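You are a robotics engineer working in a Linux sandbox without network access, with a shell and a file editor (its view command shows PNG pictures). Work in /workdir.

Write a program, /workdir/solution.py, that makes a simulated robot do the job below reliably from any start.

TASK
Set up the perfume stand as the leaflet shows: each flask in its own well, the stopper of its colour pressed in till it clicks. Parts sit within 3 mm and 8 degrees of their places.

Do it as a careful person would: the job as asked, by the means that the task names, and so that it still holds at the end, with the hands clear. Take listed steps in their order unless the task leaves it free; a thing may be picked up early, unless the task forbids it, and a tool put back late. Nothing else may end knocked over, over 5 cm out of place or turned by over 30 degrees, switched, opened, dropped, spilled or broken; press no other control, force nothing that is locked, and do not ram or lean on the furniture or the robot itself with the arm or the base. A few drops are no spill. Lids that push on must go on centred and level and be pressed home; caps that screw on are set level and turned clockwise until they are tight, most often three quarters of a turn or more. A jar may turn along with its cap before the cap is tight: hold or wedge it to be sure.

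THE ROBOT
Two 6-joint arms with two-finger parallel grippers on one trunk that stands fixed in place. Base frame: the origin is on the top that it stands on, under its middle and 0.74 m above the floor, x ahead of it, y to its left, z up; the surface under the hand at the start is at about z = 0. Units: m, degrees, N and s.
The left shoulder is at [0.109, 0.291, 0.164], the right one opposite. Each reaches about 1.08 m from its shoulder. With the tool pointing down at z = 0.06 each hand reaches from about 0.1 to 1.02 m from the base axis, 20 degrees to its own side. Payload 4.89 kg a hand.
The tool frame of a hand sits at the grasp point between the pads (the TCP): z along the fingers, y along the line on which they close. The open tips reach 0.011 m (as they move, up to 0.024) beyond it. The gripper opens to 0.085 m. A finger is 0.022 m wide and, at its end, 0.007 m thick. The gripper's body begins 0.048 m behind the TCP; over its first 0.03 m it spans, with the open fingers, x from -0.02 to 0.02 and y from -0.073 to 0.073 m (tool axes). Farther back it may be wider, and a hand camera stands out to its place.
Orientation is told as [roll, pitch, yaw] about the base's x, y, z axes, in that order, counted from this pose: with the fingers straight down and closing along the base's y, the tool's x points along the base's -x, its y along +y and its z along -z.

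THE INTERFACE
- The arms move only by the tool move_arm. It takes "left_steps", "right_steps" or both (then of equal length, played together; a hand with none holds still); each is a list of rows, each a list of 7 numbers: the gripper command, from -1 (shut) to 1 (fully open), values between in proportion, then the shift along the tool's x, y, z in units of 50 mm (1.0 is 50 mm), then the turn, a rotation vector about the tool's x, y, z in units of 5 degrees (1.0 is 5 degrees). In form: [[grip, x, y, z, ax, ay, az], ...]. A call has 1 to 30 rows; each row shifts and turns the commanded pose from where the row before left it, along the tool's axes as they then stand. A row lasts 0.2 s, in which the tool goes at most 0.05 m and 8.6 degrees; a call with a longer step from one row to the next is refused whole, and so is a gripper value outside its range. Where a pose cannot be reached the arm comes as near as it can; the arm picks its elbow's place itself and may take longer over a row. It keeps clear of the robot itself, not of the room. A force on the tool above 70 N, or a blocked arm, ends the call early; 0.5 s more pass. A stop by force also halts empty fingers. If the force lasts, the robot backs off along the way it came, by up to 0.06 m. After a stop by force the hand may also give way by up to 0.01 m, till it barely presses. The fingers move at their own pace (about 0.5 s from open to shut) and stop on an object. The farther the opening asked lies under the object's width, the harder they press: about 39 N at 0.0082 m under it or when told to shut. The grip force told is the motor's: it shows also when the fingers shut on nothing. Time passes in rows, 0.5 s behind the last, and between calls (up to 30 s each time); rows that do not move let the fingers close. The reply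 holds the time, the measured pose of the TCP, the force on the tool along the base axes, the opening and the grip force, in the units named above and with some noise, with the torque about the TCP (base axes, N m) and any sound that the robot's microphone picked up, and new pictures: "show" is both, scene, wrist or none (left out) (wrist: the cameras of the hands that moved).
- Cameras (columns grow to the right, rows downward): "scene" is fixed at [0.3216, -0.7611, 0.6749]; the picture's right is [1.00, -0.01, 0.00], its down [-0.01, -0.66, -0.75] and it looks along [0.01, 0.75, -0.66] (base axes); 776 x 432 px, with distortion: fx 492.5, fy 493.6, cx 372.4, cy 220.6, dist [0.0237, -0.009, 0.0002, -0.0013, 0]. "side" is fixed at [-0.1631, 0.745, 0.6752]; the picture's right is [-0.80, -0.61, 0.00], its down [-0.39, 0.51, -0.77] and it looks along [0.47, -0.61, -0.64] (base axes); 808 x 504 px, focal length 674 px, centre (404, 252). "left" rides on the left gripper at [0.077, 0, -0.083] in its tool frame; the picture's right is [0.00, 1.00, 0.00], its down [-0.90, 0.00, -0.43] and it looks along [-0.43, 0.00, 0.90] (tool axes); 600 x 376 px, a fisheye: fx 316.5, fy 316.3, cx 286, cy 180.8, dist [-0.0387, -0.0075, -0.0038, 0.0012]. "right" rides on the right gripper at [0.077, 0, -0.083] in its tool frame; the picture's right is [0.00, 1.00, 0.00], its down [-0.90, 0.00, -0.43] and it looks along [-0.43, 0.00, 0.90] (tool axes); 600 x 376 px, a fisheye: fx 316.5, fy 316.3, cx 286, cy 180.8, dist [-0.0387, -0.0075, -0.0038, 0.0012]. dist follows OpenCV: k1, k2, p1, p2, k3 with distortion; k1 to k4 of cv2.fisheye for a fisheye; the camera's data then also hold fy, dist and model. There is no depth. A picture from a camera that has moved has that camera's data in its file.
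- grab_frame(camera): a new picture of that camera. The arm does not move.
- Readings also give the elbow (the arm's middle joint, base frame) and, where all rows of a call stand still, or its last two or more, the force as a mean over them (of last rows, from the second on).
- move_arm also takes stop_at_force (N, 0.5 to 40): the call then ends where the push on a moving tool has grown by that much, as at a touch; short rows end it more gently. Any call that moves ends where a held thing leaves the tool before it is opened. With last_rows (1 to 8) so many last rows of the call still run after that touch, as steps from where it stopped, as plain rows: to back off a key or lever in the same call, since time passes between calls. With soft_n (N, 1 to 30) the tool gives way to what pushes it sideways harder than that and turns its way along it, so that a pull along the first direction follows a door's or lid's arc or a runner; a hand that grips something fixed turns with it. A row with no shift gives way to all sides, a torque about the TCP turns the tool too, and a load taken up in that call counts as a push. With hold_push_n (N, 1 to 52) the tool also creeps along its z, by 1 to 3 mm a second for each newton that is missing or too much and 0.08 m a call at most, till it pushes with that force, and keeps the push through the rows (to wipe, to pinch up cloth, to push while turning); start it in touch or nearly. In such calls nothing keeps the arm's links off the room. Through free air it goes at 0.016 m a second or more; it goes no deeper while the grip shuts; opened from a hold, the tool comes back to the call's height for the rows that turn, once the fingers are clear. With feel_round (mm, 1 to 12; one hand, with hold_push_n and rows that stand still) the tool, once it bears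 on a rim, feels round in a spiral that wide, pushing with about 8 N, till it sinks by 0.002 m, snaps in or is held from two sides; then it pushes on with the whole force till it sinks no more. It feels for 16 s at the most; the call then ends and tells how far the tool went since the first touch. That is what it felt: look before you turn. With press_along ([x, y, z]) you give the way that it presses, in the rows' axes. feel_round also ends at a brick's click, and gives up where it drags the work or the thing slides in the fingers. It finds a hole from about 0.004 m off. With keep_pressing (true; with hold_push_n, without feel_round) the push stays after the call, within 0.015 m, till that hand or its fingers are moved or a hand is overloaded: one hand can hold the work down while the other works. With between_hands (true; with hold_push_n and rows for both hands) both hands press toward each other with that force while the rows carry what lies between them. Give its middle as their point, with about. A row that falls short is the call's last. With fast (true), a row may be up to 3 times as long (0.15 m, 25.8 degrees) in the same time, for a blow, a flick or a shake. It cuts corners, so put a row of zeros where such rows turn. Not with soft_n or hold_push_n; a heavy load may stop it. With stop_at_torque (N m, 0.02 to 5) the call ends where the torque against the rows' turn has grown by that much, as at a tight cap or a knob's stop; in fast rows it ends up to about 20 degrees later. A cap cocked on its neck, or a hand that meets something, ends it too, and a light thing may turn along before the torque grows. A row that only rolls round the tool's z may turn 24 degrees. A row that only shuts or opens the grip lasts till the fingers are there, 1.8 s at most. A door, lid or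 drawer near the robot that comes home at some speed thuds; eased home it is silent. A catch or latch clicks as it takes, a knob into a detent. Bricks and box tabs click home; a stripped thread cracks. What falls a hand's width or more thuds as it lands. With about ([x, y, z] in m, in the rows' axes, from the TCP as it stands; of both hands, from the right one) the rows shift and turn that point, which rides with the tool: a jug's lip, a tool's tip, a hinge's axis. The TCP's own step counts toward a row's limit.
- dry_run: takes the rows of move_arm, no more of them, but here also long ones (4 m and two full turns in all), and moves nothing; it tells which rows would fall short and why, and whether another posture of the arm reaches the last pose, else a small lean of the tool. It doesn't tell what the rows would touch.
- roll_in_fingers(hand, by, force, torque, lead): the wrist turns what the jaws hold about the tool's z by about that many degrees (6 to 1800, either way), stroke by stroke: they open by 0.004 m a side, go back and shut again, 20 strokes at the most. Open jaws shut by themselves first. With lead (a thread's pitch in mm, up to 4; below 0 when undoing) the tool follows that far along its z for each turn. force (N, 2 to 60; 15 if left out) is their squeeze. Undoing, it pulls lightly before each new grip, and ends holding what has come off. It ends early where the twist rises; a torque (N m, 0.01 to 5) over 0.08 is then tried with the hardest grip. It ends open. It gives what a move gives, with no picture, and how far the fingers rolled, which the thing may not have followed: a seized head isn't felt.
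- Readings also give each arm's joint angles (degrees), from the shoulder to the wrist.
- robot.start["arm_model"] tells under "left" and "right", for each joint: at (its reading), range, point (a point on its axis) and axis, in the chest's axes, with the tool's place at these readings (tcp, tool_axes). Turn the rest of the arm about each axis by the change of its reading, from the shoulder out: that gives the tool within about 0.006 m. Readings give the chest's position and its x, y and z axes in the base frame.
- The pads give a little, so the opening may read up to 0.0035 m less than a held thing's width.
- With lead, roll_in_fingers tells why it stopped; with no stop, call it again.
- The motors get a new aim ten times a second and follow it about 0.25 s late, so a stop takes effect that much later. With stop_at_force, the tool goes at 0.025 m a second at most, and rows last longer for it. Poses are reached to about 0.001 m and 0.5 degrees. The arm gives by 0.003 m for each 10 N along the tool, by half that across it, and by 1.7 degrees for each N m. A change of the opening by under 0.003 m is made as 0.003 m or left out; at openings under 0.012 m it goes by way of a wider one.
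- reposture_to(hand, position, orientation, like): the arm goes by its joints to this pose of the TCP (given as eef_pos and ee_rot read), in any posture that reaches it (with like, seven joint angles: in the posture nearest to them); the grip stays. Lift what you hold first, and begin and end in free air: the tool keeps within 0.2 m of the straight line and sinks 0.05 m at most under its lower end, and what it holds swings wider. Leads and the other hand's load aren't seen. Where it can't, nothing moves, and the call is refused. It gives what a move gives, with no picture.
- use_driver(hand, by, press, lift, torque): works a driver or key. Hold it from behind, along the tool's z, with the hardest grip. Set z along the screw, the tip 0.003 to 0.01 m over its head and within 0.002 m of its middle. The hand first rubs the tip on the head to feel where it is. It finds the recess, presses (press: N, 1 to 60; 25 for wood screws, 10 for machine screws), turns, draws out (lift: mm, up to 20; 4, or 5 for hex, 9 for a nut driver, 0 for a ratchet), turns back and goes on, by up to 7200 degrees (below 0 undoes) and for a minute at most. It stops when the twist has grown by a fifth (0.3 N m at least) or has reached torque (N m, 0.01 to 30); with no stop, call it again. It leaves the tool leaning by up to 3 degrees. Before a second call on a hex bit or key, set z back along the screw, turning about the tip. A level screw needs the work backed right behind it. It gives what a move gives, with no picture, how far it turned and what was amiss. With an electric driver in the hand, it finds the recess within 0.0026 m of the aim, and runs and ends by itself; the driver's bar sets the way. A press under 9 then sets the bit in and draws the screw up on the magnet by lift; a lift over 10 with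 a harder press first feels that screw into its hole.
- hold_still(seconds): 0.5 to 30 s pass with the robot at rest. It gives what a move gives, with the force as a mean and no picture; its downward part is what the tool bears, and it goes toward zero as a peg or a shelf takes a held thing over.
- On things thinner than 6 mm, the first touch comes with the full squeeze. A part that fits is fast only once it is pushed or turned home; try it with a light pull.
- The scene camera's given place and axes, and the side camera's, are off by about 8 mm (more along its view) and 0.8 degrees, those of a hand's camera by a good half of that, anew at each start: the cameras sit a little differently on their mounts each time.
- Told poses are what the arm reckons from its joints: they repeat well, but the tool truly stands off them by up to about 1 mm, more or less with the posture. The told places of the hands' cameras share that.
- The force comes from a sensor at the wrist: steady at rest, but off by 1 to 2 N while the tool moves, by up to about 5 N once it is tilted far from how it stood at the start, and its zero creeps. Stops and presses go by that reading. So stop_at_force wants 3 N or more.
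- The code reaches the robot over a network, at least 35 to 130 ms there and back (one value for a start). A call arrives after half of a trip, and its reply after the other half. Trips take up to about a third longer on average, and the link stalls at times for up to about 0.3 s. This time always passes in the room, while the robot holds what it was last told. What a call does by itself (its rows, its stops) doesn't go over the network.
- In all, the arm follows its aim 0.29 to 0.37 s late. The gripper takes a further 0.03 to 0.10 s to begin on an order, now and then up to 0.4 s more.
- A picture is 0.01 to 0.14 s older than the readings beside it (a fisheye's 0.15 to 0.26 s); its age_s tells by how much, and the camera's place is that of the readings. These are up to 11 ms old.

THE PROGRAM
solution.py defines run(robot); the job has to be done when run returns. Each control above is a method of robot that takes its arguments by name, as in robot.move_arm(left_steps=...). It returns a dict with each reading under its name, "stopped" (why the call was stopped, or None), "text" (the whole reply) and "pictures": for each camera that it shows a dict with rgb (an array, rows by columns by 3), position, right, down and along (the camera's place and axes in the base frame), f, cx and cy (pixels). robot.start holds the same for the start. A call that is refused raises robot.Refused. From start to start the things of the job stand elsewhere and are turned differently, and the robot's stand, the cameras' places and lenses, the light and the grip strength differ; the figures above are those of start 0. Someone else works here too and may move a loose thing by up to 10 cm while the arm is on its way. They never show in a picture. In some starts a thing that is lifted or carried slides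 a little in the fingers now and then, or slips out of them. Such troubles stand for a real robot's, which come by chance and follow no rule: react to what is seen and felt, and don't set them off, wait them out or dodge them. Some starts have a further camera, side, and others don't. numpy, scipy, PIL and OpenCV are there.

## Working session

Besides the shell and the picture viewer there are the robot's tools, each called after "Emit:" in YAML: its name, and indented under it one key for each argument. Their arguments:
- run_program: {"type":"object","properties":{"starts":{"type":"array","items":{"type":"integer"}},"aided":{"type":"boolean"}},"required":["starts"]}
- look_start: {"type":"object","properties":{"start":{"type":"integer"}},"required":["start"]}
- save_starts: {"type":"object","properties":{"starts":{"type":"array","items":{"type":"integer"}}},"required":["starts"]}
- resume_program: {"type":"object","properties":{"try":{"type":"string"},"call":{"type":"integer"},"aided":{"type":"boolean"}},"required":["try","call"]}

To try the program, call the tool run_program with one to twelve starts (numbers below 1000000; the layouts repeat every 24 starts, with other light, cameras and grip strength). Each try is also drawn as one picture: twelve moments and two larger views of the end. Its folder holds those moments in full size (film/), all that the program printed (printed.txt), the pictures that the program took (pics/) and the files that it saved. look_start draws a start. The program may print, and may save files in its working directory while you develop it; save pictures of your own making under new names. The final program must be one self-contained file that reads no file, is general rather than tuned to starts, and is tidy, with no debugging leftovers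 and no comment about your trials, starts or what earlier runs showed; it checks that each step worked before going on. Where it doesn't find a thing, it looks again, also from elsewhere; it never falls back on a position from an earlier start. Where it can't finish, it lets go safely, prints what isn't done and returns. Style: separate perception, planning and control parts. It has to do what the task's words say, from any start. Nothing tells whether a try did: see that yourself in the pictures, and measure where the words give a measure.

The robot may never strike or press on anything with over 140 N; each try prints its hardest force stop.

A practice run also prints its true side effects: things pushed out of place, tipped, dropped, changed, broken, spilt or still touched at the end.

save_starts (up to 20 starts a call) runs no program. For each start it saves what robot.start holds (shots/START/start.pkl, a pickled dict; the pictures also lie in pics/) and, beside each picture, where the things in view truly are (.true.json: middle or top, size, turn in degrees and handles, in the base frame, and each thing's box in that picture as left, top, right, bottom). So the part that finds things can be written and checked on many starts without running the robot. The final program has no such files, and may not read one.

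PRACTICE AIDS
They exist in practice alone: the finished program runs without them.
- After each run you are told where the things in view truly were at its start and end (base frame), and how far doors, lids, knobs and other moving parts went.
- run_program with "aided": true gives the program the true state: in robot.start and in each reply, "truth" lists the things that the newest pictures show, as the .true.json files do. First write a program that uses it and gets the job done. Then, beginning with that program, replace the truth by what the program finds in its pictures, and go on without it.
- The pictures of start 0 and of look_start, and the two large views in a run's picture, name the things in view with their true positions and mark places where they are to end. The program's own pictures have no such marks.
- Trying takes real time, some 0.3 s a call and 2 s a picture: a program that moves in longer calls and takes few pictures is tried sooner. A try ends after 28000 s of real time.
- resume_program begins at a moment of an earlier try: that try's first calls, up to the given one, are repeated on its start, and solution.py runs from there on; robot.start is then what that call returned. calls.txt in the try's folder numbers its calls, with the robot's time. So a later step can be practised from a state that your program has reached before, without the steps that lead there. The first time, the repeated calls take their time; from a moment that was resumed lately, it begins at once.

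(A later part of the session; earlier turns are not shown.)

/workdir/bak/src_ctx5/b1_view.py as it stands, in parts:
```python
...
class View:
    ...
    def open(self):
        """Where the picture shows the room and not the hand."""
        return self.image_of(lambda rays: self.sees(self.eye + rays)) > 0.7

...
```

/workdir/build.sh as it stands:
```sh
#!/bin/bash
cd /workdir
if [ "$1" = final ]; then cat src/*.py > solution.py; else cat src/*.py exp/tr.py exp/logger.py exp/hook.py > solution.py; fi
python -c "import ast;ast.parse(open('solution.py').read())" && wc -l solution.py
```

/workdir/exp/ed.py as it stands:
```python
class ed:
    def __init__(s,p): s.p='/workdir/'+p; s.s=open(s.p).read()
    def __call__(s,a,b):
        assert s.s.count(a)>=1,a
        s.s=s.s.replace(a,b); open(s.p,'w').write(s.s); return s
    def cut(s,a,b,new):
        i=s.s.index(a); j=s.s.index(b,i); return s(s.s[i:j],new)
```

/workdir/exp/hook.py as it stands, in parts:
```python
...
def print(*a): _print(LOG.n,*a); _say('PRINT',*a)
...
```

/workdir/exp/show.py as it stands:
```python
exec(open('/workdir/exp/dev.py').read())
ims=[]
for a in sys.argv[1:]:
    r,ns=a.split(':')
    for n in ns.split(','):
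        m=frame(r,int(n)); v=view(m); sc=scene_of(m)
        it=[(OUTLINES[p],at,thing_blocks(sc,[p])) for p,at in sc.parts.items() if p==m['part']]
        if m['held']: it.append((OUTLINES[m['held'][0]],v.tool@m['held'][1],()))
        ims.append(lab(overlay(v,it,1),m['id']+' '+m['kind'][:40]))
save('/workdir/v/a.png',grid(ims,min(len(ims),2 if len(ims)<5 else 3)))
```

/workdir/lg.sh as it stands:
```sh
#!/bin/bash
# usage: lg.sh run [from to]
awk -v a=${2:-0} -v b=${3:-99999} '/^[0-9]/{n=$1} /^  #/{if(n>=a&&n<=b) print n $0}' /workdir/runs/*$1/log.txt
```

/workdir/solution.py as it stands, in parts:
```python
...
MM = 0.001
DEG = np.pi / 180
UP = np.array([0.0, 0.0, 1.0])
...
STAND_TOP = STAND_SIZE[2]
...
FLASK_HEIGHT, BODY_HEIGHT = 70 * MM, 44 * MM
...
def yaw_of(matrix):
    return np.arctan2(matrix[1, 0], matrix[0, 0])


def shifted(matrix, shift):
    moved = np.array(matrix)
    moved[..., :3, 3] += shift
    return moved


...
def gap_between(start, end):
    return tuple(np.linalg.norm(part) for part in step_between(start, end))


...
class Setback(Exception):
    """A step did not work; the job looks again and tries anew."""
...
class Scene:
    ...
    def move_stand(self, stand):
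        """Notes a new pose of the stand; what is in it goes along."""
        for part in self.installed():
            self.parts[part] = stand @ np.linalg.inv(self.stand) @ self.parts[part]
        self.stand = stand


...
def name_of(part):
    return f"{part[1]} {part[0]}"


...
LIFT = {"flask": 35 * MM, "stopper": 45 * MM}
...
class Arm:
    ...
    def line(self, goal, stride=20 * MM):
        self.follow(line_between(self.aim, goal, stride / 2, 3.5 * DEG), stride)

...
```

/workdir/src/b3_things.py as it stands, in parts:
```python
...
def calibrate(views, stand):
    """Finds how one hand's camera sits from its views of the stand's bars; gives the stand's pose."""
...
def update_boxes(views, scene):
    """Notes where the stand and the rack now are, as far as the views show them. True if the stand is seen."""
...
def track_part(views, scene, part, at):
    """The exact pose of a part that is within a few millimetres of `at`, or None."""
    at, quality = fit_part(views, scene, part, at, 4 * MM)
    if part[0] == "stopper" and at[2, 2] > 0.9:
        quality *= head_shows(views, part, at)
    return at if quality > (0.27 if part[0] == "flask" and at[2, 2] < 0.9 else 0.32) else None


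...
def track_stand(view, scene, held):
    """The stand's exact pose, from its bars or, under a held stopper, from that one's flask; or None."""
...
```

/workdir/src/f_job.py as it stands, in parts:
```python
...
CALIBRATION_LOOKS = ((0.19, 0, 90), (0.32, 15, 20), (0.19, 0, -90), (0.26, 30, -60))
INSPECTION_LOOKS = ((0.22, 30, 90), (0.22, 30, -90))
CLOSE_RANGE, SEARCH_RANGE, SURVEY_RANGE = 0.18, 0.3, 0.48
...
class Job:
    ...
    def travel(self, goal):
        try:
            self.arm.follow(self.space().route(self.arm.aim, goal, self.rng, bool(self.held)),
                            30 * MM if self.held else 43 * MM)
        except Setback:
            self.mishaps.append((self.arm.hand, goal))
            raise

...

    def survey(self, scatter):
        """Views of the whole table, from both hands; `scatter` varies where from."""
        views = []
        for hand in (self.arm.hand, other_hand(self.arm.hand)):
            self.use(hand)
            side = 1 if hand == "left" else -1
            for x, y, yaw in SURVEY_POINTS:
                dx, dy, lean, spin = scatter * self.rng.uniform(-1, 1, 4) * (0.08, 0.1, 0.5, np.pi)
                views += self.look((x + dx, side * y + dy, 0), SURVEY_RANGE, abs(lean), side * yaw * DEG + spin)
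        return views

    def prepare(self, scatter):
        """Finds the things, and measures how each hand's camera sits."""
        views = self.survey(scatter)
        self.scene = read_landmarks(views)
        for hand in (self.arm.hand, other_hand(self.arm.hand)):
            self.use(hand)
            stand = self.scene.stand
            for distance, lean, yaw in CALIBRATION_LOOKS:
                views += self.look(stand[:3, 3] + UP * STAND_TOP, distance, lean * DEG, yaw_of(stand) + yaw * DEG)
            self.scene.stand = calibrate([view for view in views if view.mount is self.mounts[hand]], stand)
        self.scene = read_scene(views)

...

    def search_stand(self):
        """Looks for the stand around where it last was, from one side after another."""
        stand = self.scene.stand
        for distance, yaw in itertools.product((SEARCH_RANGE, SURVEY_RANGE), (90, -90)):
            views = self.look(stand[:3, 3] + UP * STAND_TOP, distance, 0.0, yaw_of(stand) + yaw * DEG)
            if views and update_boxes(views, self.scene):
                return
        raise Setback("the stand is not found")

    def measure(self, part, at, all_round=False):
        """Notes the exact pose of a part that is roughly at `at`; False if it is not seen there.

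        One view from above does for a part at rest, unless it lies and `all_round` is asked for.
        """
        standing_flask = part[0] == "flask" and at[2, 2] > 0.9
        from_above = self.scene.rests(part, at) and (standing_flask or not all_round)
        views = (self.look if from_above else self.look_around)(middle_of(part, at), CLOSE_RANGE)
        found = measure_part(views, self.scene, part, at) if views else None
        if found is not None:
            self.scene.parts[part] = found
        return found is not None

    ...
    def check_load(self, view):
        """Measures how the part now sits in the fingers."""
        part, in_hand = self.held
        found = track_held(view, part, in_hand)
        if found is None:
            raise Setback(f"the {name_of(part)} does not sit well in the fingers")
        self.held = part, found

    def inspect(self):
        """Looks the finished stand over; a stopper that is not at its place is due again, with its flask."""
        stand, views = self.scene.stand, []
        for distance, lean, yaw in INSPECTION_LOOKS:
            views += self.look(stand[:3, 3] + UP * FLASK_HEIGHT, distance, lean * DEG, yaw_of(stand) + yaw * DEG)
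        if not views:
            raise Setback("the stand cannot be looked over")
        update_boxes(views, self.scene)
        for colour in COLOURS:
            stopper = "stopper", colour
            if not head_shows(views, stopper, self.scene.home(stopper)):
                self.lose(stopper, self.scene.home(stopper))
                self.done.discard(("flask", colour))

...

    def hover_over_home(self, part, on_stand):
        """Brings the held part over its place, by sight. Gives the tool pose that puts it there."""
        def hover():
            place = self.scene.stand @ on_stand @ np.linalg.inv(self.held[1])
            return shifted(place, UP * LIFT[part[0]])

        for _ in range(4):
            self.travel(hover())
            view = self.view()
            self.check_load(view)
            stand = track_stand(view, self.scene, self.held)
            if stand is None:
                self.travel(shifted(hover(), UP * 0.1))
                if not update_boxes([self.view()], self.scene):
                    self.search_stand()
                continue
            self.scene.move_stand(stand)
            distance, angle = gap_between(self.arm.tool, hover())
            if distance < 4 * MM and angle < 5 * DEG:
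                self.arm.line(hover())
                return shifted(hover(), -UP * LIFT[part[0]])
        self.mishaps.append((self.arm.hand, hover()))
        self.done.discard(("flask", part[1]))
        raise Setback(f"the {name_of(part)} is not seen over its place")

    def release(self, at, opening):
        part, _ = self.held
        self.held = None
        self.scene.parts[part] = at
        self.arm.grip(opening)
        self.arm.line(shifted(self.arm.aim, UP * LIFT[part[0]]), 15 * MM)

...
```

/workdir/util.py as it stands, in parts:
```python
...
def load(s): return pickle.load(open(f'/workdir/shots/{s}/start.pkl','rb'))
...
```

```bash
cd /workdir && export OMP_NUM_THREADS=1 && ./lg.sh 025_start91 285 380 | cut -c1-170; echo; ./lg.sh 025_start89 90 400 | grep -E "PRINT|stand|boxes" | cut -c1-130; echo; ./lg.sh 025_start90 320 350 | cut -c1-150; ./lg.sh 025_start90 505 535 | cut -c1-150; ./lg.sh 025_start125 255 285 | cut -c1-150; grep -c search_stand runs/025*/log.txt;  python - <<'E'
import pickle,numpy as np
M=pickle.load(open('runs/025_start89/meta.pkl','rb'))
S=[(m['n'],m['stack'][13:60],m['T']['sandstone stand']) for m in M if 'sandstone stand' in m['T']]
for (n0,k0,a),(n,k,b) in zip(S,S[1:]):
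    d=np.subtract(b['centre'],a['centre'])
    if np.linalg.norm(d)>.002: print(n0,k0,n,k,d.round(3),b['yaw']-a['yaw'])
E
```

```text
292  # track_part red flask v=1 q=[0.79 0.  ] [0.29, 0.239, 0.035] tilt 0 err [-0.4, -0.1, 0.0] dtilt 0
296  # track_part red flask v=1 q=[0.49 0.  ] [0.289, 0.239, 0.035] tilt 0 err [-0.6, -0.1, 0.0] dtilt 0
299  # track_part red flask v=1 q=[0.59 0.  ] [0.29, 0.239, 0.035] tilt 0 err [-0.4, -0.0, 0.0] dtilt 0
304  # track_held red flask q=[0.54 0.56] [0.289, 0.239, 0.07] tilt 0 err [0.2, -0.1, 0.3] dtilt 0 prior  [0.5, -0.2, 0.0] dtilt 0
308  # track_held red flask q=[0.62 0.64] [0.145, 0.019, 0.088] tilt 0 err [-0.3, 0.6, -0.7] dtilt 0 prior  [-0.2, 0.4, 0.3] dtilt 0
308  # track_stand q=0.01 None
312  # update_boxes q=0.52 [0.15, 0.124] err [0.3, -0.2] -0.5 [0.249, -0.179] err [-0.8, 0.8] 0.1
316  # track_held red flask q=[0.65 0.64] [0.145, 0.019, 0.089] tilt 0 err [-0.1, 0.6, -0.0] dtilt 0 prior  [-0.1, 0.7, -0.3] dtilt 0
316  # track_stand q=0.02 None
319  # update_boxes q=0.53 [0.15, 0.124] err [0.1, -0.0] -0.5 [0.249, -0.179] err [-0.8, 0.8] 0.1
322  # track_held red flask q=[0.61 0.65] [0.145, 0.019, 0.088] tilt 0 err [-0.1, 0.1, -0.5] dtilt 0 prior  [-0.1, 0.0, -0.0] dtilt 0
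322  # track_stand q=0.02 None
326  # update_boxes q=0.52 [0.15, 0.124] err [0.4, 0.1] -0.5 [0.249, -0.179] err [-0.8, 0.8] 0.1
330  # track_held red flask q=[0.65 0.66] [0.146, 0.019, 0.09] tilt 0 err [-0.4, 0.3, -0.1] dtilt 0 prior  [-0.5, 0.4, -0.7] dtilt 0
330  # track_stand q=0.01 None
333  # update_boxes q=0.51 [0.15, 0.124] err [0.1, 0.1] -0.5 [0.249, -0.179] err [-0.8, 0.8] 0.1
333  # PRINT Setback: the red flask is not seen over its place.
345  # track_part red flask v=1 q=[0.85 0.  ] [0.32, 0.09, 0.035] tilt 0 err [0.4, 0.2, 0.0] dtilt 0
350  # track_part red flask v=1 q=[0.61 0.  ] [0.32, 0.09, 0.035] tilt 0 err [0.2, 0.4, 0.0] dtilt 0
353  # track_part red flask v=1 q=[0.62 0.  ] [0.32, 0.09, 0.035] tilt 0 err [0.3, 0.3, 0.0] dtilt 0
358  # track_held red flask q=[0.62 0.62] [0.32, 0.09, 0.07] tilt 0 err [0.1, 0.5, -0.2] dtilt 0 prior  [0.4, 0.3, -0.2] dtilt 0
362  # track_held red flask q=[0.7 0.7] [0.145, 0.018, 0.089] tilt 0 err [-0.4, -0.5, 0.2] dtilt 0 prior  [-0.6, -0.2, 0.2] dtilt 0
362  # track_stand q=0.79 [0.15, 0.124] err [0.1, -0.3] -0.5
371  # track_part red flask v=1 q=[0.74 0.  ] [0.145, 0.018, 0.054] tilt 0 err [-0.3, 0.4, 0.0] dtilt 0
375  # track_part blue flask v=1 q=[0.73 0.  ] [0.435, 0.479, 0.035] tilt 0 err [-0.1, 0.2, 0.0] dtilt 0
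379  # track_part blue flask v=1 q=[0.46 0.  ] [0.435, 0.479, 0.035] tilt 0 err [-0.2, 0.2, 0.0] dtilt 0

97  # PRINT FAULT stand [0.011 0.075 0.   ]
101  # track_stand q=0.01 None
105  # update_boxes q=0.74 [0.357, 0.071] err [-0.6, 1.2] -0.2 [0.299, -0.229] err [-0.7, 0.7] -0.0
109  # track_stand q=0.71 [0.357, 0.071] err [-0.6, 1.0] -0.4
138  # track_stand q=0.71 [0.358, 0.071] err [-0.4, 1.0] -0.1
139  # PRINT FAULT stand [-0.089 -0.033  0.   ]
152  # track_stand q=0.26 None
156  # update_boxes q=0.26 [0.268, 0.038] err [-89.9, -31.9] -0.1 [0.299, -0.229] err [-0.7, 0.7] -0.0
160  # update_boxes q=0.29 [0.268, 0.038] err [-89.9, -31.9] -0.1 [0.299, -0.229] err [-0.7, 0.7] -0.0
163  # update_boxes q=0.23 [0.268, 0.038] err [-89.9, -31.9] -0.1 [0.299, -0.229] err [-0.7, 0.7] -0.0
167  # update_boxes q=0.69 [0.354, 0.072] err [-4.4, 1.9] -0.2 [0.299, -0.229] err [-0.7, 0.7] -0.0
171  # track_stand q=0.73 [0.358, 0.071] err [-0.2, 1.0] -0.1
175  # track_stand q=0.70 [0.357, 0.071] err [-0.6, 1.2] -0.1
201  # PRINT Setback: the left arm stopped in row 6 (left hand): the held thing left the tool.
215  # update_boxes q=0.69 [0.357, 0.07] err [-1.3, 0.2] -0.1 [0.299, -0.229] err [-0.7, 0.7] -0.0
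245  # PRINT Setback: the right arm stopped in row 4 (right hand): the held thing left the tool.
261  # update_boxes q=0.70 [0.358, 0.071] err [-0.2, 1.0] -0.2 [0.299, -0.229] err [-0.7, 0.7] -0.0
285  # track_stand q=0.73 [0.358, 0.071] err [-0.3, 0.7] -0.3
356  # track_stand q=0.73 [0.358, 0.071] err [-0.1, 1.0] -0.3
382  # PRINT FAULT stand [0.059 0.024 0.   ]
386  # track_stand q=0.12 None
390  # update_boxes q=0.00 [0.417, 0.095] err [55.2, 12.9] -1.3 [0.299, -0.229] err [-0.7, 0.7] -0.0
394  # update_boxes q=0.74 [0.362, 0.083] err [-0.5, 0.6] -0.4 [0.299, -0.229] err [-0.7, 0.7] -0.0
398  # track_stand q=0.48 [0.364, 0.084] err [1.6, 1.7] -0.4

320  # head_shows green stopper v=1 0.82
320  # track_part green stopper v=1 q=[0.54 0.  ] [0.393, -0.094, 0.09] tilt 0 err [-0.4, 0.2, -0.5] dtilt 0
324  # track_part blue stopper v=1 q=[0.68 0.  ] [0.18, -0.251, 0.009] tilt 90 err [-0.6, 0.1, -0.5] dtilt -0
329  # track_part blue stopper v=1 q=[0.03 0.  ] None true [0.228, -0.196, 0.01] tilt 90
329  # PRINT Setback: the blue stopper is no longer where it was.
346  # update_boxes q=0.69 [0.39, -0.058] err [0.0, 0.4] 0.3 [0.308, -0.345] err [-0.9, 0.5] 0.3
346  # head_shows blue stopper v=3 0.01
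346  # find_part blue stopper [0.63, 0.07, 0.07, 0.63, 0.11] [0.227, -0.197, 0.009] tilt 90 err [-1.3, -0.6, -0.5] dtilt -0
505  # head_shows orange stopper v=1 0.82
505  # track_part orange stopper v=1 q=[0.53 0.  ] [0.402, -0.024, 0.09] tilt 0 err [-0.5, 0.6, -0.1] dtilt 0
509  # track_part red stopper v=1 q=[0.64 0.  ] [0.238, -0.269, 0.009] tilt 90 err [0.4, 0.3, -0.5] dtilt -0
514  # track_part red stopper v=1 q=[0.43 0.  ] [0.238, -0.269, 0.009] tilt 90 err [0.4, 0.3, -0.5] dtilt -0
517  # track_part red stopper v=1 q=[0.3 0. ] None true [0.238, -0.269, 0.01] tilt 90
517  # PRINT Setback: the red stopper is no longer where it was.
534  # update_boxes q=0.75 [0.39, -0.058] err [-0.3, -0.0] 0.3 [0.308, -0.345] err [-0.9, 0.5] 0.3
534  # head_shows red stopper v=3 0.00
534  # find_part red stopper [0.62, 0.62, 0.08, 0.56, 0.1] [0.239, -0.269, 0.009] tilt 90 err [0.6, 0.2, -0.5] dtilt -0
256  # track_part red stopper v=1 q=[0.65 0.  ] [0.192, -0.274, 0.009] tilt 90 err [-0.2, 1.0, -0.5] dtilt -0
261  # track_part red stopper v=1 q=[0.68 0.  ] [0.192, -0.275, 0.009] tilt 90 err [-0.0, 0.5, -0.5] dtilt -0
264  # track_part red stopper v=1 q=[0.08 0.  ] None true [0.139, -0.221, 0.01] tilt 90
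264  # PRINT Setback: the red stopper is no longer where it was.
280  # update_boxes q=0.71 [0.3, 0.019] err [0.3, -0.6] -0.3 [0.299, -0.28] err [-1.1, 0.3] 0.1
280  # head_shows red stopper v=3 0.00
280  # find_part red stopper [0.62, 0.06, 0.06, 0.66, 0.17] [0.14, -0.221, 0.009] tilt 90 err [0.5, -0.3, -0.5] dtilt -0
runs/025_start125/log.txt:4
runs/025_start89/log.txt:15
runs/025_start90/log.txt:7
runs/025_start91/log.txt:4
382 move<advance<attempt<work<attempt 386 hover_over_home<_h<insert_stopper<move<advance< [0.004 0.012 0.   ] 1.0
```

```bash
cd /workdir && export OMP_NUM_THREADS=1 && grep -h -B2 "no longer where" runs/01[4-9]*/log.txt runs/02*/log.txt | grep track_part | awk '{print $3,$4,$6,$(NF)}' | sort -k3 | tr '\n' ';'; echo; for r in runs/01[6-9]* runs/02[0-35]*; do grep -A1 "PIC.*confirm<pick" $r/log.txt | grep track_part | grep -v None | awk '{print $6,$4}'; done | sort | head -20 | tr '\n' ';'; python exp/show.py 025_start89:156,160,163,167,390,394
```

```text
red stopper q=[0. 90;blue stopper q=[0.01 90;red flask q=[0.02 0;blue stopper q=[0.02 90;blue stopper q=[0.03 90;blue stopper q=[0.04 0;green stopper q=[0.04 0;red flask q=[0.04 0;red stopper q=[0.06 0;blue stopper q=[0.06 90;red stopper q=[0.08 90;blue stopper q=[0.12 0;blue stopper q=[0.13 90;orange stopper q=[0.21 90;orange stopper q=[0.24 90;orange stopper q=[0.29 90;blue flask q=[0.3 0;red stopper q=[0.3 90;
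q=[0.28 flask;q=[0.29 flask;q=[0.29 flask;q=[0.29 flask;q=[0.31 flask;q=[0.31 flask;q=[0.31 flask;q=[0.31 flask;q=[0.32 flask;q=[0.32 flask;q=[0.32 flask;q=[0.32 flask;q=[0.32 flask;q=[0.32 flask;q=[0.32 stopper;q=[0.33 flask;q=[0.33 flask;q=[0.33 flask;q=[0.33 flask;q=[0.33 flask;
```

View /workdir/v/a.png

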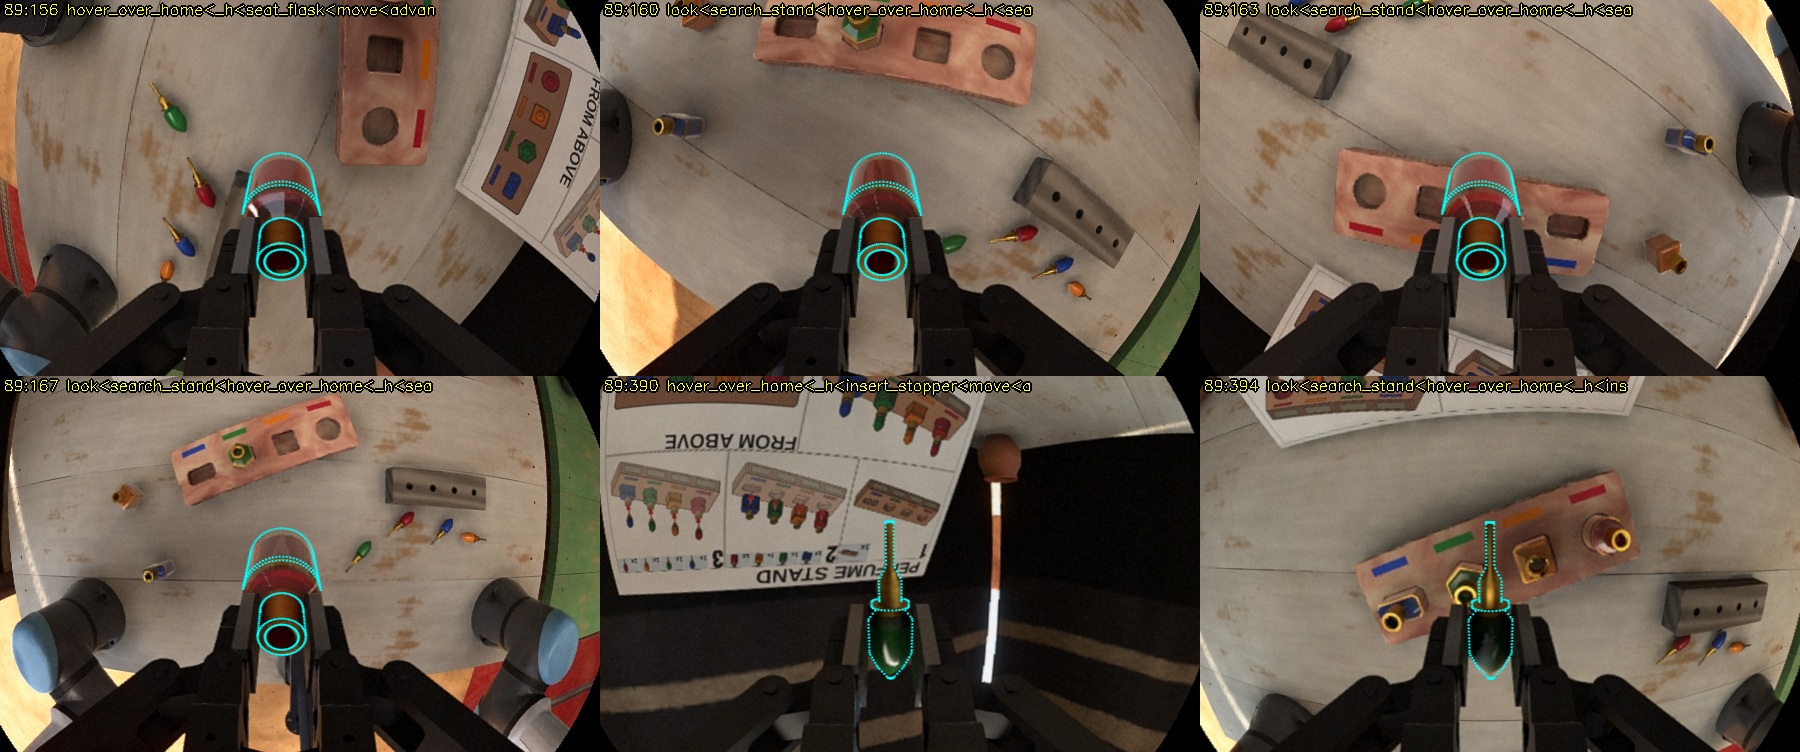

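```bash
cd /workdir && for r in runs/01[4-9]* runs/02[0-35]*; do grep "  #" $r/log.txt | grep -B1 -E "track_part.*q=\[0\.(1[0-9]|2|3).*None" | sed "s|^|${r#runs/}|" | cut -c1-150; done | grep -v -- "--$"
```

```text
014_start41  # update_boxes [0.358, 0.071] err [0.3, 1.2] -0.1 [0.301, -0.229] err [0.9, 1.5] -0.1
014_start41  # track_part blue flask v=3 q=[0.28 0.  ] None true [0.315, 0.166, 0.054] tilt 0
014_start41  # find_part red flask [0.2, 0.09, 0.1, 0.21, 0.1] [0.386, -0.029, 0.071] tilt 0 err [-0.4, 2.2, 17.0] dtilt 0
014_start41  # track_part red flask v=3 q=[0.29 0.  ] None true [0.386, -0.031, 0.054] tilt 0
014_start41  # find_part red flask [0.14, 0.04, 0.04, 0.18, 0.03] [0.387, -0.03, 0.071] tilt 0 err [0.6, 0.8, 17.0] dtilt 0
014_start41  # track_part red flask v=3 q=[0.31 0.  ] None true [0.386, -0.031, 0.054] tilt 0
014_start41  # track_part red flask v=1 q=[0.7 0. ] [0.387, -0.03, 0.054] tilt 0 err [1.0, 0.9, 0.0] dtilt 0
014_start41  # track_part blue flask v=3 q=[0.25 0.  ] None true [0.315, 0.166, 0.054] tilt 0
014_start41  # update_boxes [0.358, 0.071] err [0.2, 1.1] -0.1 [0.3, -0.23] err [0.2, 0.5] 0.0
014_start41  # track_part blue flask v=3 q=[0.31 0.  ] None true [0.315, 0.166, 0.054] tilt 0
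014_start41  # find_part blue flask [0.23, 0.11, 0.21, 0.13, 0.13] [0.316, 0.169, 0.071] tilt 0 err [1.0, 2.8, 17.0] dtilt 0
014_start41  # track_part blue flask v=3 q=[0.3 0. ] None true [0.315, 0.166, 0.054] tilt 0
014_start41  # track_part blue flask v=3 q=[0.35 0.  ] [0.313, 0.166, 0.063] tilt 3 err [-1.6, 0.4, 9.4] dtilt 3
014_start41  # track_part blue flask v=3 q=[0.27 0.  ] None true [0.315, 0.166, 0.054] tilt 0
014_start41  # find_part blue flask [0.22, 0.09, 0.15, 0.23, 0.17] [0.319, 0.165, 0.071] tilt 0 err [3.6, -0.9, 17.0] dtilt 0
014_start41  # track_part blue flask v=3 q=[0.24 0.  ] None true [0.315, 0.166, 0.054] tilt 0
014_start41  # track_part blue flask v=3 q=[0.33 0.  ] [0.316, 0.166, 0.065] tilt 10 err [0.7, -0.0, 11.2] dtilt 10
014_start41  # track_part blue flask v=1 q=[0.3 0. ] None true [0.315, 0.166, 0.054] tilt 0
014_start41  # find_part blue flask [0.21, 0.08, 0.15, 0.2, 0.08] [0.316, 0.169, 0.071] tilt 0 err [1.3, 2.7, 17.0] dtilt 0
014_start41  # track_part blue flask v=3 q=[0.22 0.  ] None true [0.315, 0.166, 0.054] tilt 0
014_start41  # track_part blue flask v=3 q=[0.39 0.  ] [0.313, 0.164, 0.061] tilt 10 err [-1.6, -2.4, 6.6] dtilt 10
014_start41  # track_part blue flask v=3 q=[0.28 0.  ] None true [0.315, 0.166, 0.054] tilt 0
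014_start41  # find_part blue flask [0.26, 0.23, 0.22] [0.313, 0.172, 0.071] tilt 0 err [-2.5, 5.6, 17.0] dtilt 0
014_start41  # track_part blue flask v=3 q=[0.32 0.  ] None true [0.315, 0.166, 0.054] tilt 0
014_start41  # find_part blue flask [0.22, 0.08, 0.17, 0.2, 0.22] [0.313, 0.167, 0.071] tilt 0 err [-2.4, 1.0, 17.0] dtilt 0
014_start41  # track_part blue flask v=3 q=[0.25 0.  ] None true [0.315, 0.166, 0.054] tilt 0
014_start41  # find_part blue flask [0.21, 0.08, 0.06, 0.06, 0.21] [0.314, 0.167, 0.071] tilt 0 err [-1.1, 0.9, 17.0] dtilt 0
014_start41  # track_part blue flask v=3 q=[0.23 0.  ] None true [0.315, 0.166, 0.054] tilt 0
014_start42  # update_boxes [0.388, -0.073] err [-2.0, -14.5] 0.3 [0.308, -0.345] err [-1.0, -0.5] 0.5
014_start42  # track_part blue flask v=3 q=[0.27 0.  ] None true [0.384, -0.164, 0.054] tilt 0
014_start42  # track_part green flask v=3 q=[0.16 0.  ] None true [0.393, -0.093, 0.054] tilt 0
014_start42  # track_part orange flask v=3 q=[0.22 0.  ] None true [0.403, -0.024, 0.054] tilt 0
014_start42  # track_part red flask v=3 q=[0.15 0.  ] None true [0.412, 0.045, 0.054] tilt 0
014_start42  # track_part blue stopper v=3 q=[0.25 0.  ] None true [0.384, -0.164, 0.09] tilt 0
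014_start42  # track_part orange stopper v=3 q=[0.08 0.  ] None true [0.403, -0.024, 0.09] tilt 0
014_start42  # track_part red stopper v=3 q=[0.12 0.  ] None true [0.412, 0.045, 0.09] tilt 0
014_start42  # find_part red flask [0.22, 0.22, 0.09, 0.08, 0.1] [0.412, 0.051, 0.071] tilt 0 err [-0.5, 5.9, 17.0] dtilt 0
014_start42  # track_part red flask v=3 q=[0.31 0.  ] None true [0.412, 0.045, 0.054] tilt 0
014_start42  # find_part red flask [0.15, 0.15, 0.03, 0.09] [0.411, 0.05, 0.071] tilt 0 err [-0.7, 4.7, 17.0] dtilt 0
014_start42  # track_part red flask v=3 q=[0.26 0.  ] None true [0.412, 0.045, 0.054] tilt 0
014_start42  # find_part red flask [0.16, 0.16, 0.07, 0.07, 0.07] [0.412, 0.05, 0.071] tilt 0 err [-0.2, 4.9, 17.0] dtilt 0
014_start42  # track_part red flask v=3 q=[0.29 0.  ] None true [0.412, 0.045, 0.054] tilt 0
014_start42  # find_part red flask [0.16, 0.14, 0.06, 0.12, 0.1] [0.415, 0.047, 0.054] tilt 0 err [3.3, 1.5, 0.0] dtilt 0
014_start42  # track_part red flask v=3 q=[0.28 0.  ] None true [0.409, 0.048, 0.056] tilt 4
014_start42  # find_part orange flask [0.22, 0.22, 0.1, 0.22, 0.12] [0.401, -0.023, 0.071] tilt 0 err [-0.5, 0.2, 17.0] dtilt 0
014_start42  # track_part orange flask v=3 q=[0.3 0. ] None true [0.402, -0.023, 0.054] tilt 0
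014_start42  # find_part orange stopper [0.27, 0.18, 0.1, 0.07, 0.07] [0.412, 0.036, 0.087] tilt 137 err [10.4, 58.7, -3.4] dtilt 137
014_start42  # track_part orange stopper v=3 q=[0.11 0.  ] None true [0.402, -0.023, 0.09] tilt 0
014_start42  # find_part orange stopper [0.18, 0.16, 0.05, 0.09, 0.05] [0.413, 0.035, 0.086] tilt 137 err [11.1, 58.1, -3.5] dtilt 137
014_start42  # track_part orange stopper v=3 q=[0.13 0.  ] None true [0.402, -0.023, 0.09] tilt 0
014_start42  # find_part orange stopper [0.14, 0.14, 0.12, 0.13, 0.07] [0.411, 0.054, 0.084] tilt 146 err [8.5, 76.6, -6.3] dtilt 146
014_start42  # track_part orange stopper v=3 q=[0.14 0.  ] None true [0.402, -0.023, 0.09] tilt 0
014_start42  # find_part orange stopper [0.14, 0.17, 0.09, 0.1, 0.13] [0.4, -0.025, 0.118] tilt 168 err [-2.0, -1.8, 28.4] dtilt 168
014_start42  # track_part orange stopper v=3 q=[0.21 0.  ] None true [0.402, -0.023, 0.09] tilt 0
014_start42  # track_part green flask v=1 q=[0.68 0.  ] [0.393, -0.093, 0.054] tilt 0 err [-0.5, 0.1, 0.0] dtilt 0
014_start42  # track_part orange flask v=3 q=[0.28 0.  ] None true [0.402, -0.024, 0.054] tilt 0
014_start42  # find_part orange flask [0.31, 0.24, 0.31, 0.23, 0.08] [0.397, -0.028, 0.071] tilt 0 err [-5.3, -3.9, 17.0] dtilt 0
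014_start42  # track_part orange flask v=3 q=[0.23 0.  ] None true [0.402, -0.024, 0.054] tilt 0
014_start42  # find_part orange flask [0.32, 0.24, 0.13, 0.13, 0.23] [0.404, -0.023, 0.054] tilt 0 err [1.8, 0.8, 0.0] dtilt 0
014_start42  # track_part orange flask v=3 q=[0.29 0.  ] None true [0.399, -0.02, 0.057] tilt 9
014_start42  # track_part orange flask v=1 q=[0.48 0.  ] [0.402, -0.023, 0.054] tilt 0 err [-0.2, -0.3, 0.0] dtilt 0
014_start42  # track_part blue flask v=3 q=[0.3 0. ] None true [0.384, -0.162, 0.054] tilt 0
014_start42  # find_part blue flask [0.23, 0.2, 0.14] [0.385, -0.161, 0.071] tilt 0 err [0.8, 0.8, 17.0] dtilt 0
014_start42  # track_part blue flask v=3 q=[0.29 0.  ] None true [0.384, -0.162, 0.054] tilt 0
014_start42  # find_part blue flask [0.21, 0.06, 0.06, 0.14, 0.05] [0.385, -0.161, 0.071] tilt 0 err [1.4, 0.8, 17.0] dtilt 0
014_start42  # track_part blue flask v=3 q=[0.3 0. ] None true [0.384, -0.162, 0.054] tilt 0
014_start42  # find_part red stopper [0.14, 0.1, 0.08, 0.08, 0.08] [0.408, 0.035, 0.108] tilt 113 err [-3.4, -10.9, 17.6] dtilt 113
014_start42  # track_part red stopper v=3 q=[0.18 0.  ] None true [0.411, 0.046, 0.09] tilt 0
017_start46  # track_part orange stopper v=3 q=[0.39 0.  ] [0.39, -0.523, 0.009] tilt 114 err [-1.3, 0.5, -0.7] dtilt 24
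017_start46  # track_part orange stopper v=1 q=[0.21 0.  ] None true [0.391, -0.523, 0.01] tilt 90
019_start70  # track_part orange stopper v=3 q=[0.34 0.  ] [0.389, -0.523, 0.007] tilt 112 err [-1.9, 0.2, -3.2] dtilt 22
019_start70  # track_part orange stopper v=1 q=[0.24 0.  ] None true [0.391, -0.523, 0.01] tilt 90
019_start75  # find_part orange flask [0.53, 0.32, 0.42, 0.04, 0.14] [0.379, 0.168, 0.017] tilt 90 err [-4.5, -9.4, -13.5] dtilt 27
019_start75  # track_part orange flask v=3 q=[0.15 0.  ] None true [0.383, 0.177, 0.03] tilt 63
019_start75  # find_part orange flask [0.35, 0.31, 0.11, 0.09, 0.17] [0.387, 0.174, 0.037] tilt 81 err [4.1, -3.1, 6.6] dtilt 18
019_start75  # track_part orange flask v=3 q=[0.22 0.  ] None true [0.383, 0.177, 0.03] tilt 63
019_start75  # head_shows blue stopper v=1 0.25
019_start75  # track_part blue stopper v=1 q=[0.13 0.  ] None true [0.168, 0.054, 0.01] tilt 90
020_start82  # find_part orange flask [0.56, 0.52, 0.28, 0.21, 0.08] [0.294, 0.264, 0.035] tilt 0 err [8.2, -0.3, 13.0] dtilt -90
020_start82  # track_part orange flask v=1 q=[0.18 0.  ] None true [0.286, 0.264, 0.022] tilt 90
020_start82  # find_part red stopper [0.07, 0.19, 0.07, 0.08, 0.06] [0.462, 0.034, 0.089] tilt 164 err [-2.3, 63.8, 79.5] dtilt 74
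020_start82  # track_part red stopper v=3 q=[0.11 0.  ] None true [0.464, -0.03, 0.01] tilt 90
022_start84  # track_part orange flask v=3 q=[0.36 0.  ] [0.29, 0.131, 0.017] tilt 93 err [-0.0, -0.8, -0.3] dtilt 3
022_start84  # track_part orange flask v=1 q=[0.24 0.  ] None true [0.29, 0.132, 0.017] tilt 90
022_start84  # track_part orange stopper v=1 q=[0.41 0.  ] [0.206, -0.365, 0.009] tilt 90 err [-0.6, -0.4, -0.5] dtilt -0
022_start84  # track_part orange stopper v=1 q=[0.29 0.  ] None true [0.207, -0.365, 0.01] tilt 90
022_start85  # find_part green flask [0.45, 0.45, 0.29] [0.391, -0.091, 0.053] tilt 90 err [-1.2, 10.5, -1.0] dtilt 20
022_start85  # track_part green flask v=3 q=[0.18 0.  ] None true [0.392, -0.102, 0.054] tilt 70
022_start87  # find_part orange stopper [0.32, 0.26, 0.22, 0.31, 0.1] [0.475, 0.28, -0.001] tilt 39 err [11.1, -2.2, -11.1] dtilt -51
022_start87  # track_part orange stopper v=3 q=[0.26 0.  ] None true [0.464, 0.282, 0.01] tilt 90
025_start125  # head_shows blue stopper v=1 0.00
025_start125  # track_part blue stopper v=1 q=[0.12 0.  ] None true [0.308, -0.085, 0.091] tilt 0
025_start90  # track_part red stopper v=1 q=[0.43 0.  ] [0.238, -0.269, 0.009] tilt 90 err [0.4, 0.3, -0.5] dtilt -0
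025_start90  # track_part red stopper v=1 q=[0.3 0. ] None true [0.238, -0.269, 0.01] tilt 90
```

```bash
cd /workdir && cat > /tmp/e.py <<'E'
import sys; sys.path.insert(0,'exp')
from ed import ed
e=ed('src/b3_things.py')
e('(0.27 if part[0] == "flask" and at[2, 2] < 0.9 else 0.32)','(0.32 if at[2, 2] > 0.9 else 0.27)')
e=ed('src/f_job.py')
e.cut('    def hover_over_home(','    def release(','''    def hover_over_home(self, part, on_stand):
        """Brings the held part over its place, by sight. Gives the tool pose that puts it there.

        Where a flask hides the stand's bars, it goes by a fresh look from higher up.
        """
        def hover():
            place = self.scene.stand @ on_stand @ np.linalg.inv(self.held[1])
            return shifted(place, UP * LIFT[part[0]])

        searched = False
        for _ in range(4):
            self.travel(hover())
            view = self.view()
            self.check_load(view)
            if (stand := track_stand(view, self.scene, self.held)) is not None:
                self.scene.move_stand(stand)
            elif not searched:
                self.search_stand()
                searched = True
                continue
            elif part[0] == "stopper":
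                break
            distance, angle = gap_between(self.arm.tool, hover())
            if distance < 4 * MM and angle < 5 * DEG:
                self.arm.line(hover())
                return shifted(hover(), -UP * LIFT[part[0]])
        self.mishaps.append((self.arm.hand, hover()))
        self.done.discard(("flask", part[1]))
        raise Setback(f"the {name_of(part)} is not seen over its place")

''')
e.cut('    def search_stand(','    def measure(','''    def search_stand(self):
        """Rises clear of the stand and looks for it around where it last was."""
        stand = self.scene.stand
        self.travel(shifted(self.arm.aim, UP * FLASK_HEIGHT))
        for look in STAND_SEARCH_LOOKS:
            if (views := self.look_at_stand(stand, [look])) and update_boxes(views, self.scene):
                return
        raise Setback("the stand is not found")

''')
e('''    def survey(self, scatter):''','''    def look_at_stand(self, stand, looks):
        return [view for distance, lean, yaw in looks for view in
                self.look(stand[:3, 3] + UP * STAND_TOP, distance, lean * DEG, yaw_of(stand) + yaw * DEG)]

    def survey(self, scatter):''')
e('''            stand = self.scene.stand
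            for distance, lean, yaw in CALIBRATION_LOOKS:
                views += self.look(stand[:3, 3] + UP * STAND_TOP, distance, lean * DEG, yaw_of(stand) + yaw * DEG)
            self.scene.stand = calibrate([view for view in views if view.mount is self.mounts[hand]], stand)
''','''            views += self.look_at_stand(CALIBRATION_LOOKS)
            own = [view for view in views if view.mount is self.mounts[hand]]
            self.scene.stand = calibrate(own, self.scene.stand)
''')
e('''    def look_at_stand(self, stand, looks):
        return [view for distance, lean, yaw in looks for view in
                self.look(stand[:3, 3] + UP * STAND_TOP,''','''    def look_at_stand(self, looks, height=STAND_TOP):
        stand = self.scene.stand
        return [view for distance, lean, yaw in looks for view in
                self.look(stand[:3, 3] + UP * height,''')
e('''        stand = self.scene.stand
        self.travel(shifted(self.arm.aim, UP * FLASK_HEIGHT))''','''        self.travel(shifted(self.arm.aim, UP * FLASK_HEIGHT))''')
e('self.look_at_stand(stand, [look])','self.look_at_stand([look])')
e('''        stand, views = self.scene.stand, []
        for distance, lean, yaw in INSPECTION_LOOKS:
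            views += self.look(stand[:3, 3] + UP * FLASK_HEIGHT, distance, lean * DEG, yaw_of(stand) + yaw * DEG)
''','''        views = self.look_at_stand(INSPECTION_LOOKS, FLASK_HEIGHT)
''')
e('''INSPECTION_LOOKS = (''','''STAND_SEARCH_LOOKS = ((0.36, 0, 90), (0.36, 0, -90), (0.48, 0, 90), (0.48, 0, -90))
INSPECTION_LOOKS = (''')
E
python /tmp/e.py; ./build.sh; cat exp/faults2.py >> solution.py; grep -n "def look_at_stand" -A75 src/f_job.py | head -90
```

```text
2067 solution.py
93:    def look_at_stand(self, looks, height=STAND_TOP):
94-        stand = self.scene.stand
95-        return [view for distance, lean, yaw in looks for view in
96-                self.look(stand[:3, 3] + UP * height, distance, lean * DEG, yaw_of(stand) + yaw * DEG)]
97-
98-    def survey(self, scatter):
99-        """Views of the whole table, from both hands; `scatter` varies where from."""
100-        views = []
101-        for hand in (self.arm.hand, other_hand(self.arm.hand)):
102-            self.use(hand)
103-            side = 1 if hand == "left" else -1
104-            for x, y, yaw in SURVEY_POINTS:
105-                dx, dy, lean, spin = scatter * self.rng.uniform(-1, 1, 4) * (0.08, 0.1, 0.5, np.pi)
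106-                views += self.look((x + dx, side * y + dy, 0), SURVEY_RANGE, abs(lean), side * yaw * DEG + spin)
107-        return views
108-
109-    def prepare(self, scatter):
110-        """Finds the things, and measures how each hand's camera sits."""
111-        views = self.survey(scatter)
112-        self.scene = read_landmarks(views)
113-        for hand in (self.arm.hand, other_hand(self.arm.hand)):
114-            self.use(hand)
115-            views += self.look_at_stand(CALIBRATION_LOOKS)
116-            own = [view for view in views if view.mount is self.mounts[hand]]
117-            self.scene.stand = calibrate(own, self.scene.stand)
118-        self.scene = read_scene(views)
119-
120-    def lose(self, part, at):
121-        """Notes that a part is not at the pose where it was taken to be."""
122-        self.scene.parts.pop(part, None)
123-        self.done.discard(part)
124-        self.last_seen[part] = middle_of(part, at) * (1, 1, 0) + UP * STAND_TOP
125-
126-    def search(self, part):
127-        """Looks for a part around where it last was, then over the whole table."""
128-        views = []
129-        for attempt in range(3):
130-            if attempt > 0:
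131-                views += self.survey(scatter=attempt - 1)
132-            elif part in self.last_seen:
133-                views += self.look_around(self.last_seen.pop(part), SEARCH_RANGE)
134-            if views:
135-                update_boxes(views, self.scene)
136-                home = self.scene.home(part)
137-                guesses = [home] * int(part[0] == "stopper" and head_shows(views, part, home))
138-                guesses.append(find_part(views, self.scene, part))
139-                if any(self.measure(part, at, all_round=True) for at in guesses if at is not None):
140-                    return
141-        self.tries[part] += TRIES_PER_PART // 3
142-        raise Setback(f"the {name_of(part)} is not found")
143-
144-    def search_stand(self):
145-        """Rises clear of the stand and looks for it around where it last was."""
146-        self.travel(shifted(self.arm.aim, UP * FLASK_HEIGHT))
147-        for look in STAND_SEARCH_LOOKS:
148-            if (views := self.look_at_stand([look])) and update_boxes(views, self.scene):
149-                return
150-        raise Setback("the stand is not found")
151-
152-    def measure(self, part, at, all_round=False):
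153-        """Notes the exact pose of a part that is roughly at `at`; False if it is not seen there.
154-
155-        One view from above does for a part at rest, unless it lies and `all_round` is asked for.
156-        """
157-        standing_flask = part[0] == "flask" and at[2, 2] > 0.9
158-        from_above = self.scene.rests(part, at) and (standing_flask or not all_round)
159-        views = (self.look if from_above else self.look_around)(middle_of(part, at), CLOSE_RANGE)
160-        found = measure_part(views, self.scene, part, at) if views else None
161-        if found is not None:
162-            self.scene.parts[part] = found
163-        return found is not None
164-
165-    def examine(self, part):
166-        """Measures a part's pose from close by, after a search if it is not where it was."""
167-        at = self.scene.parts[part]
168-        if not self.measure(part, at):
```

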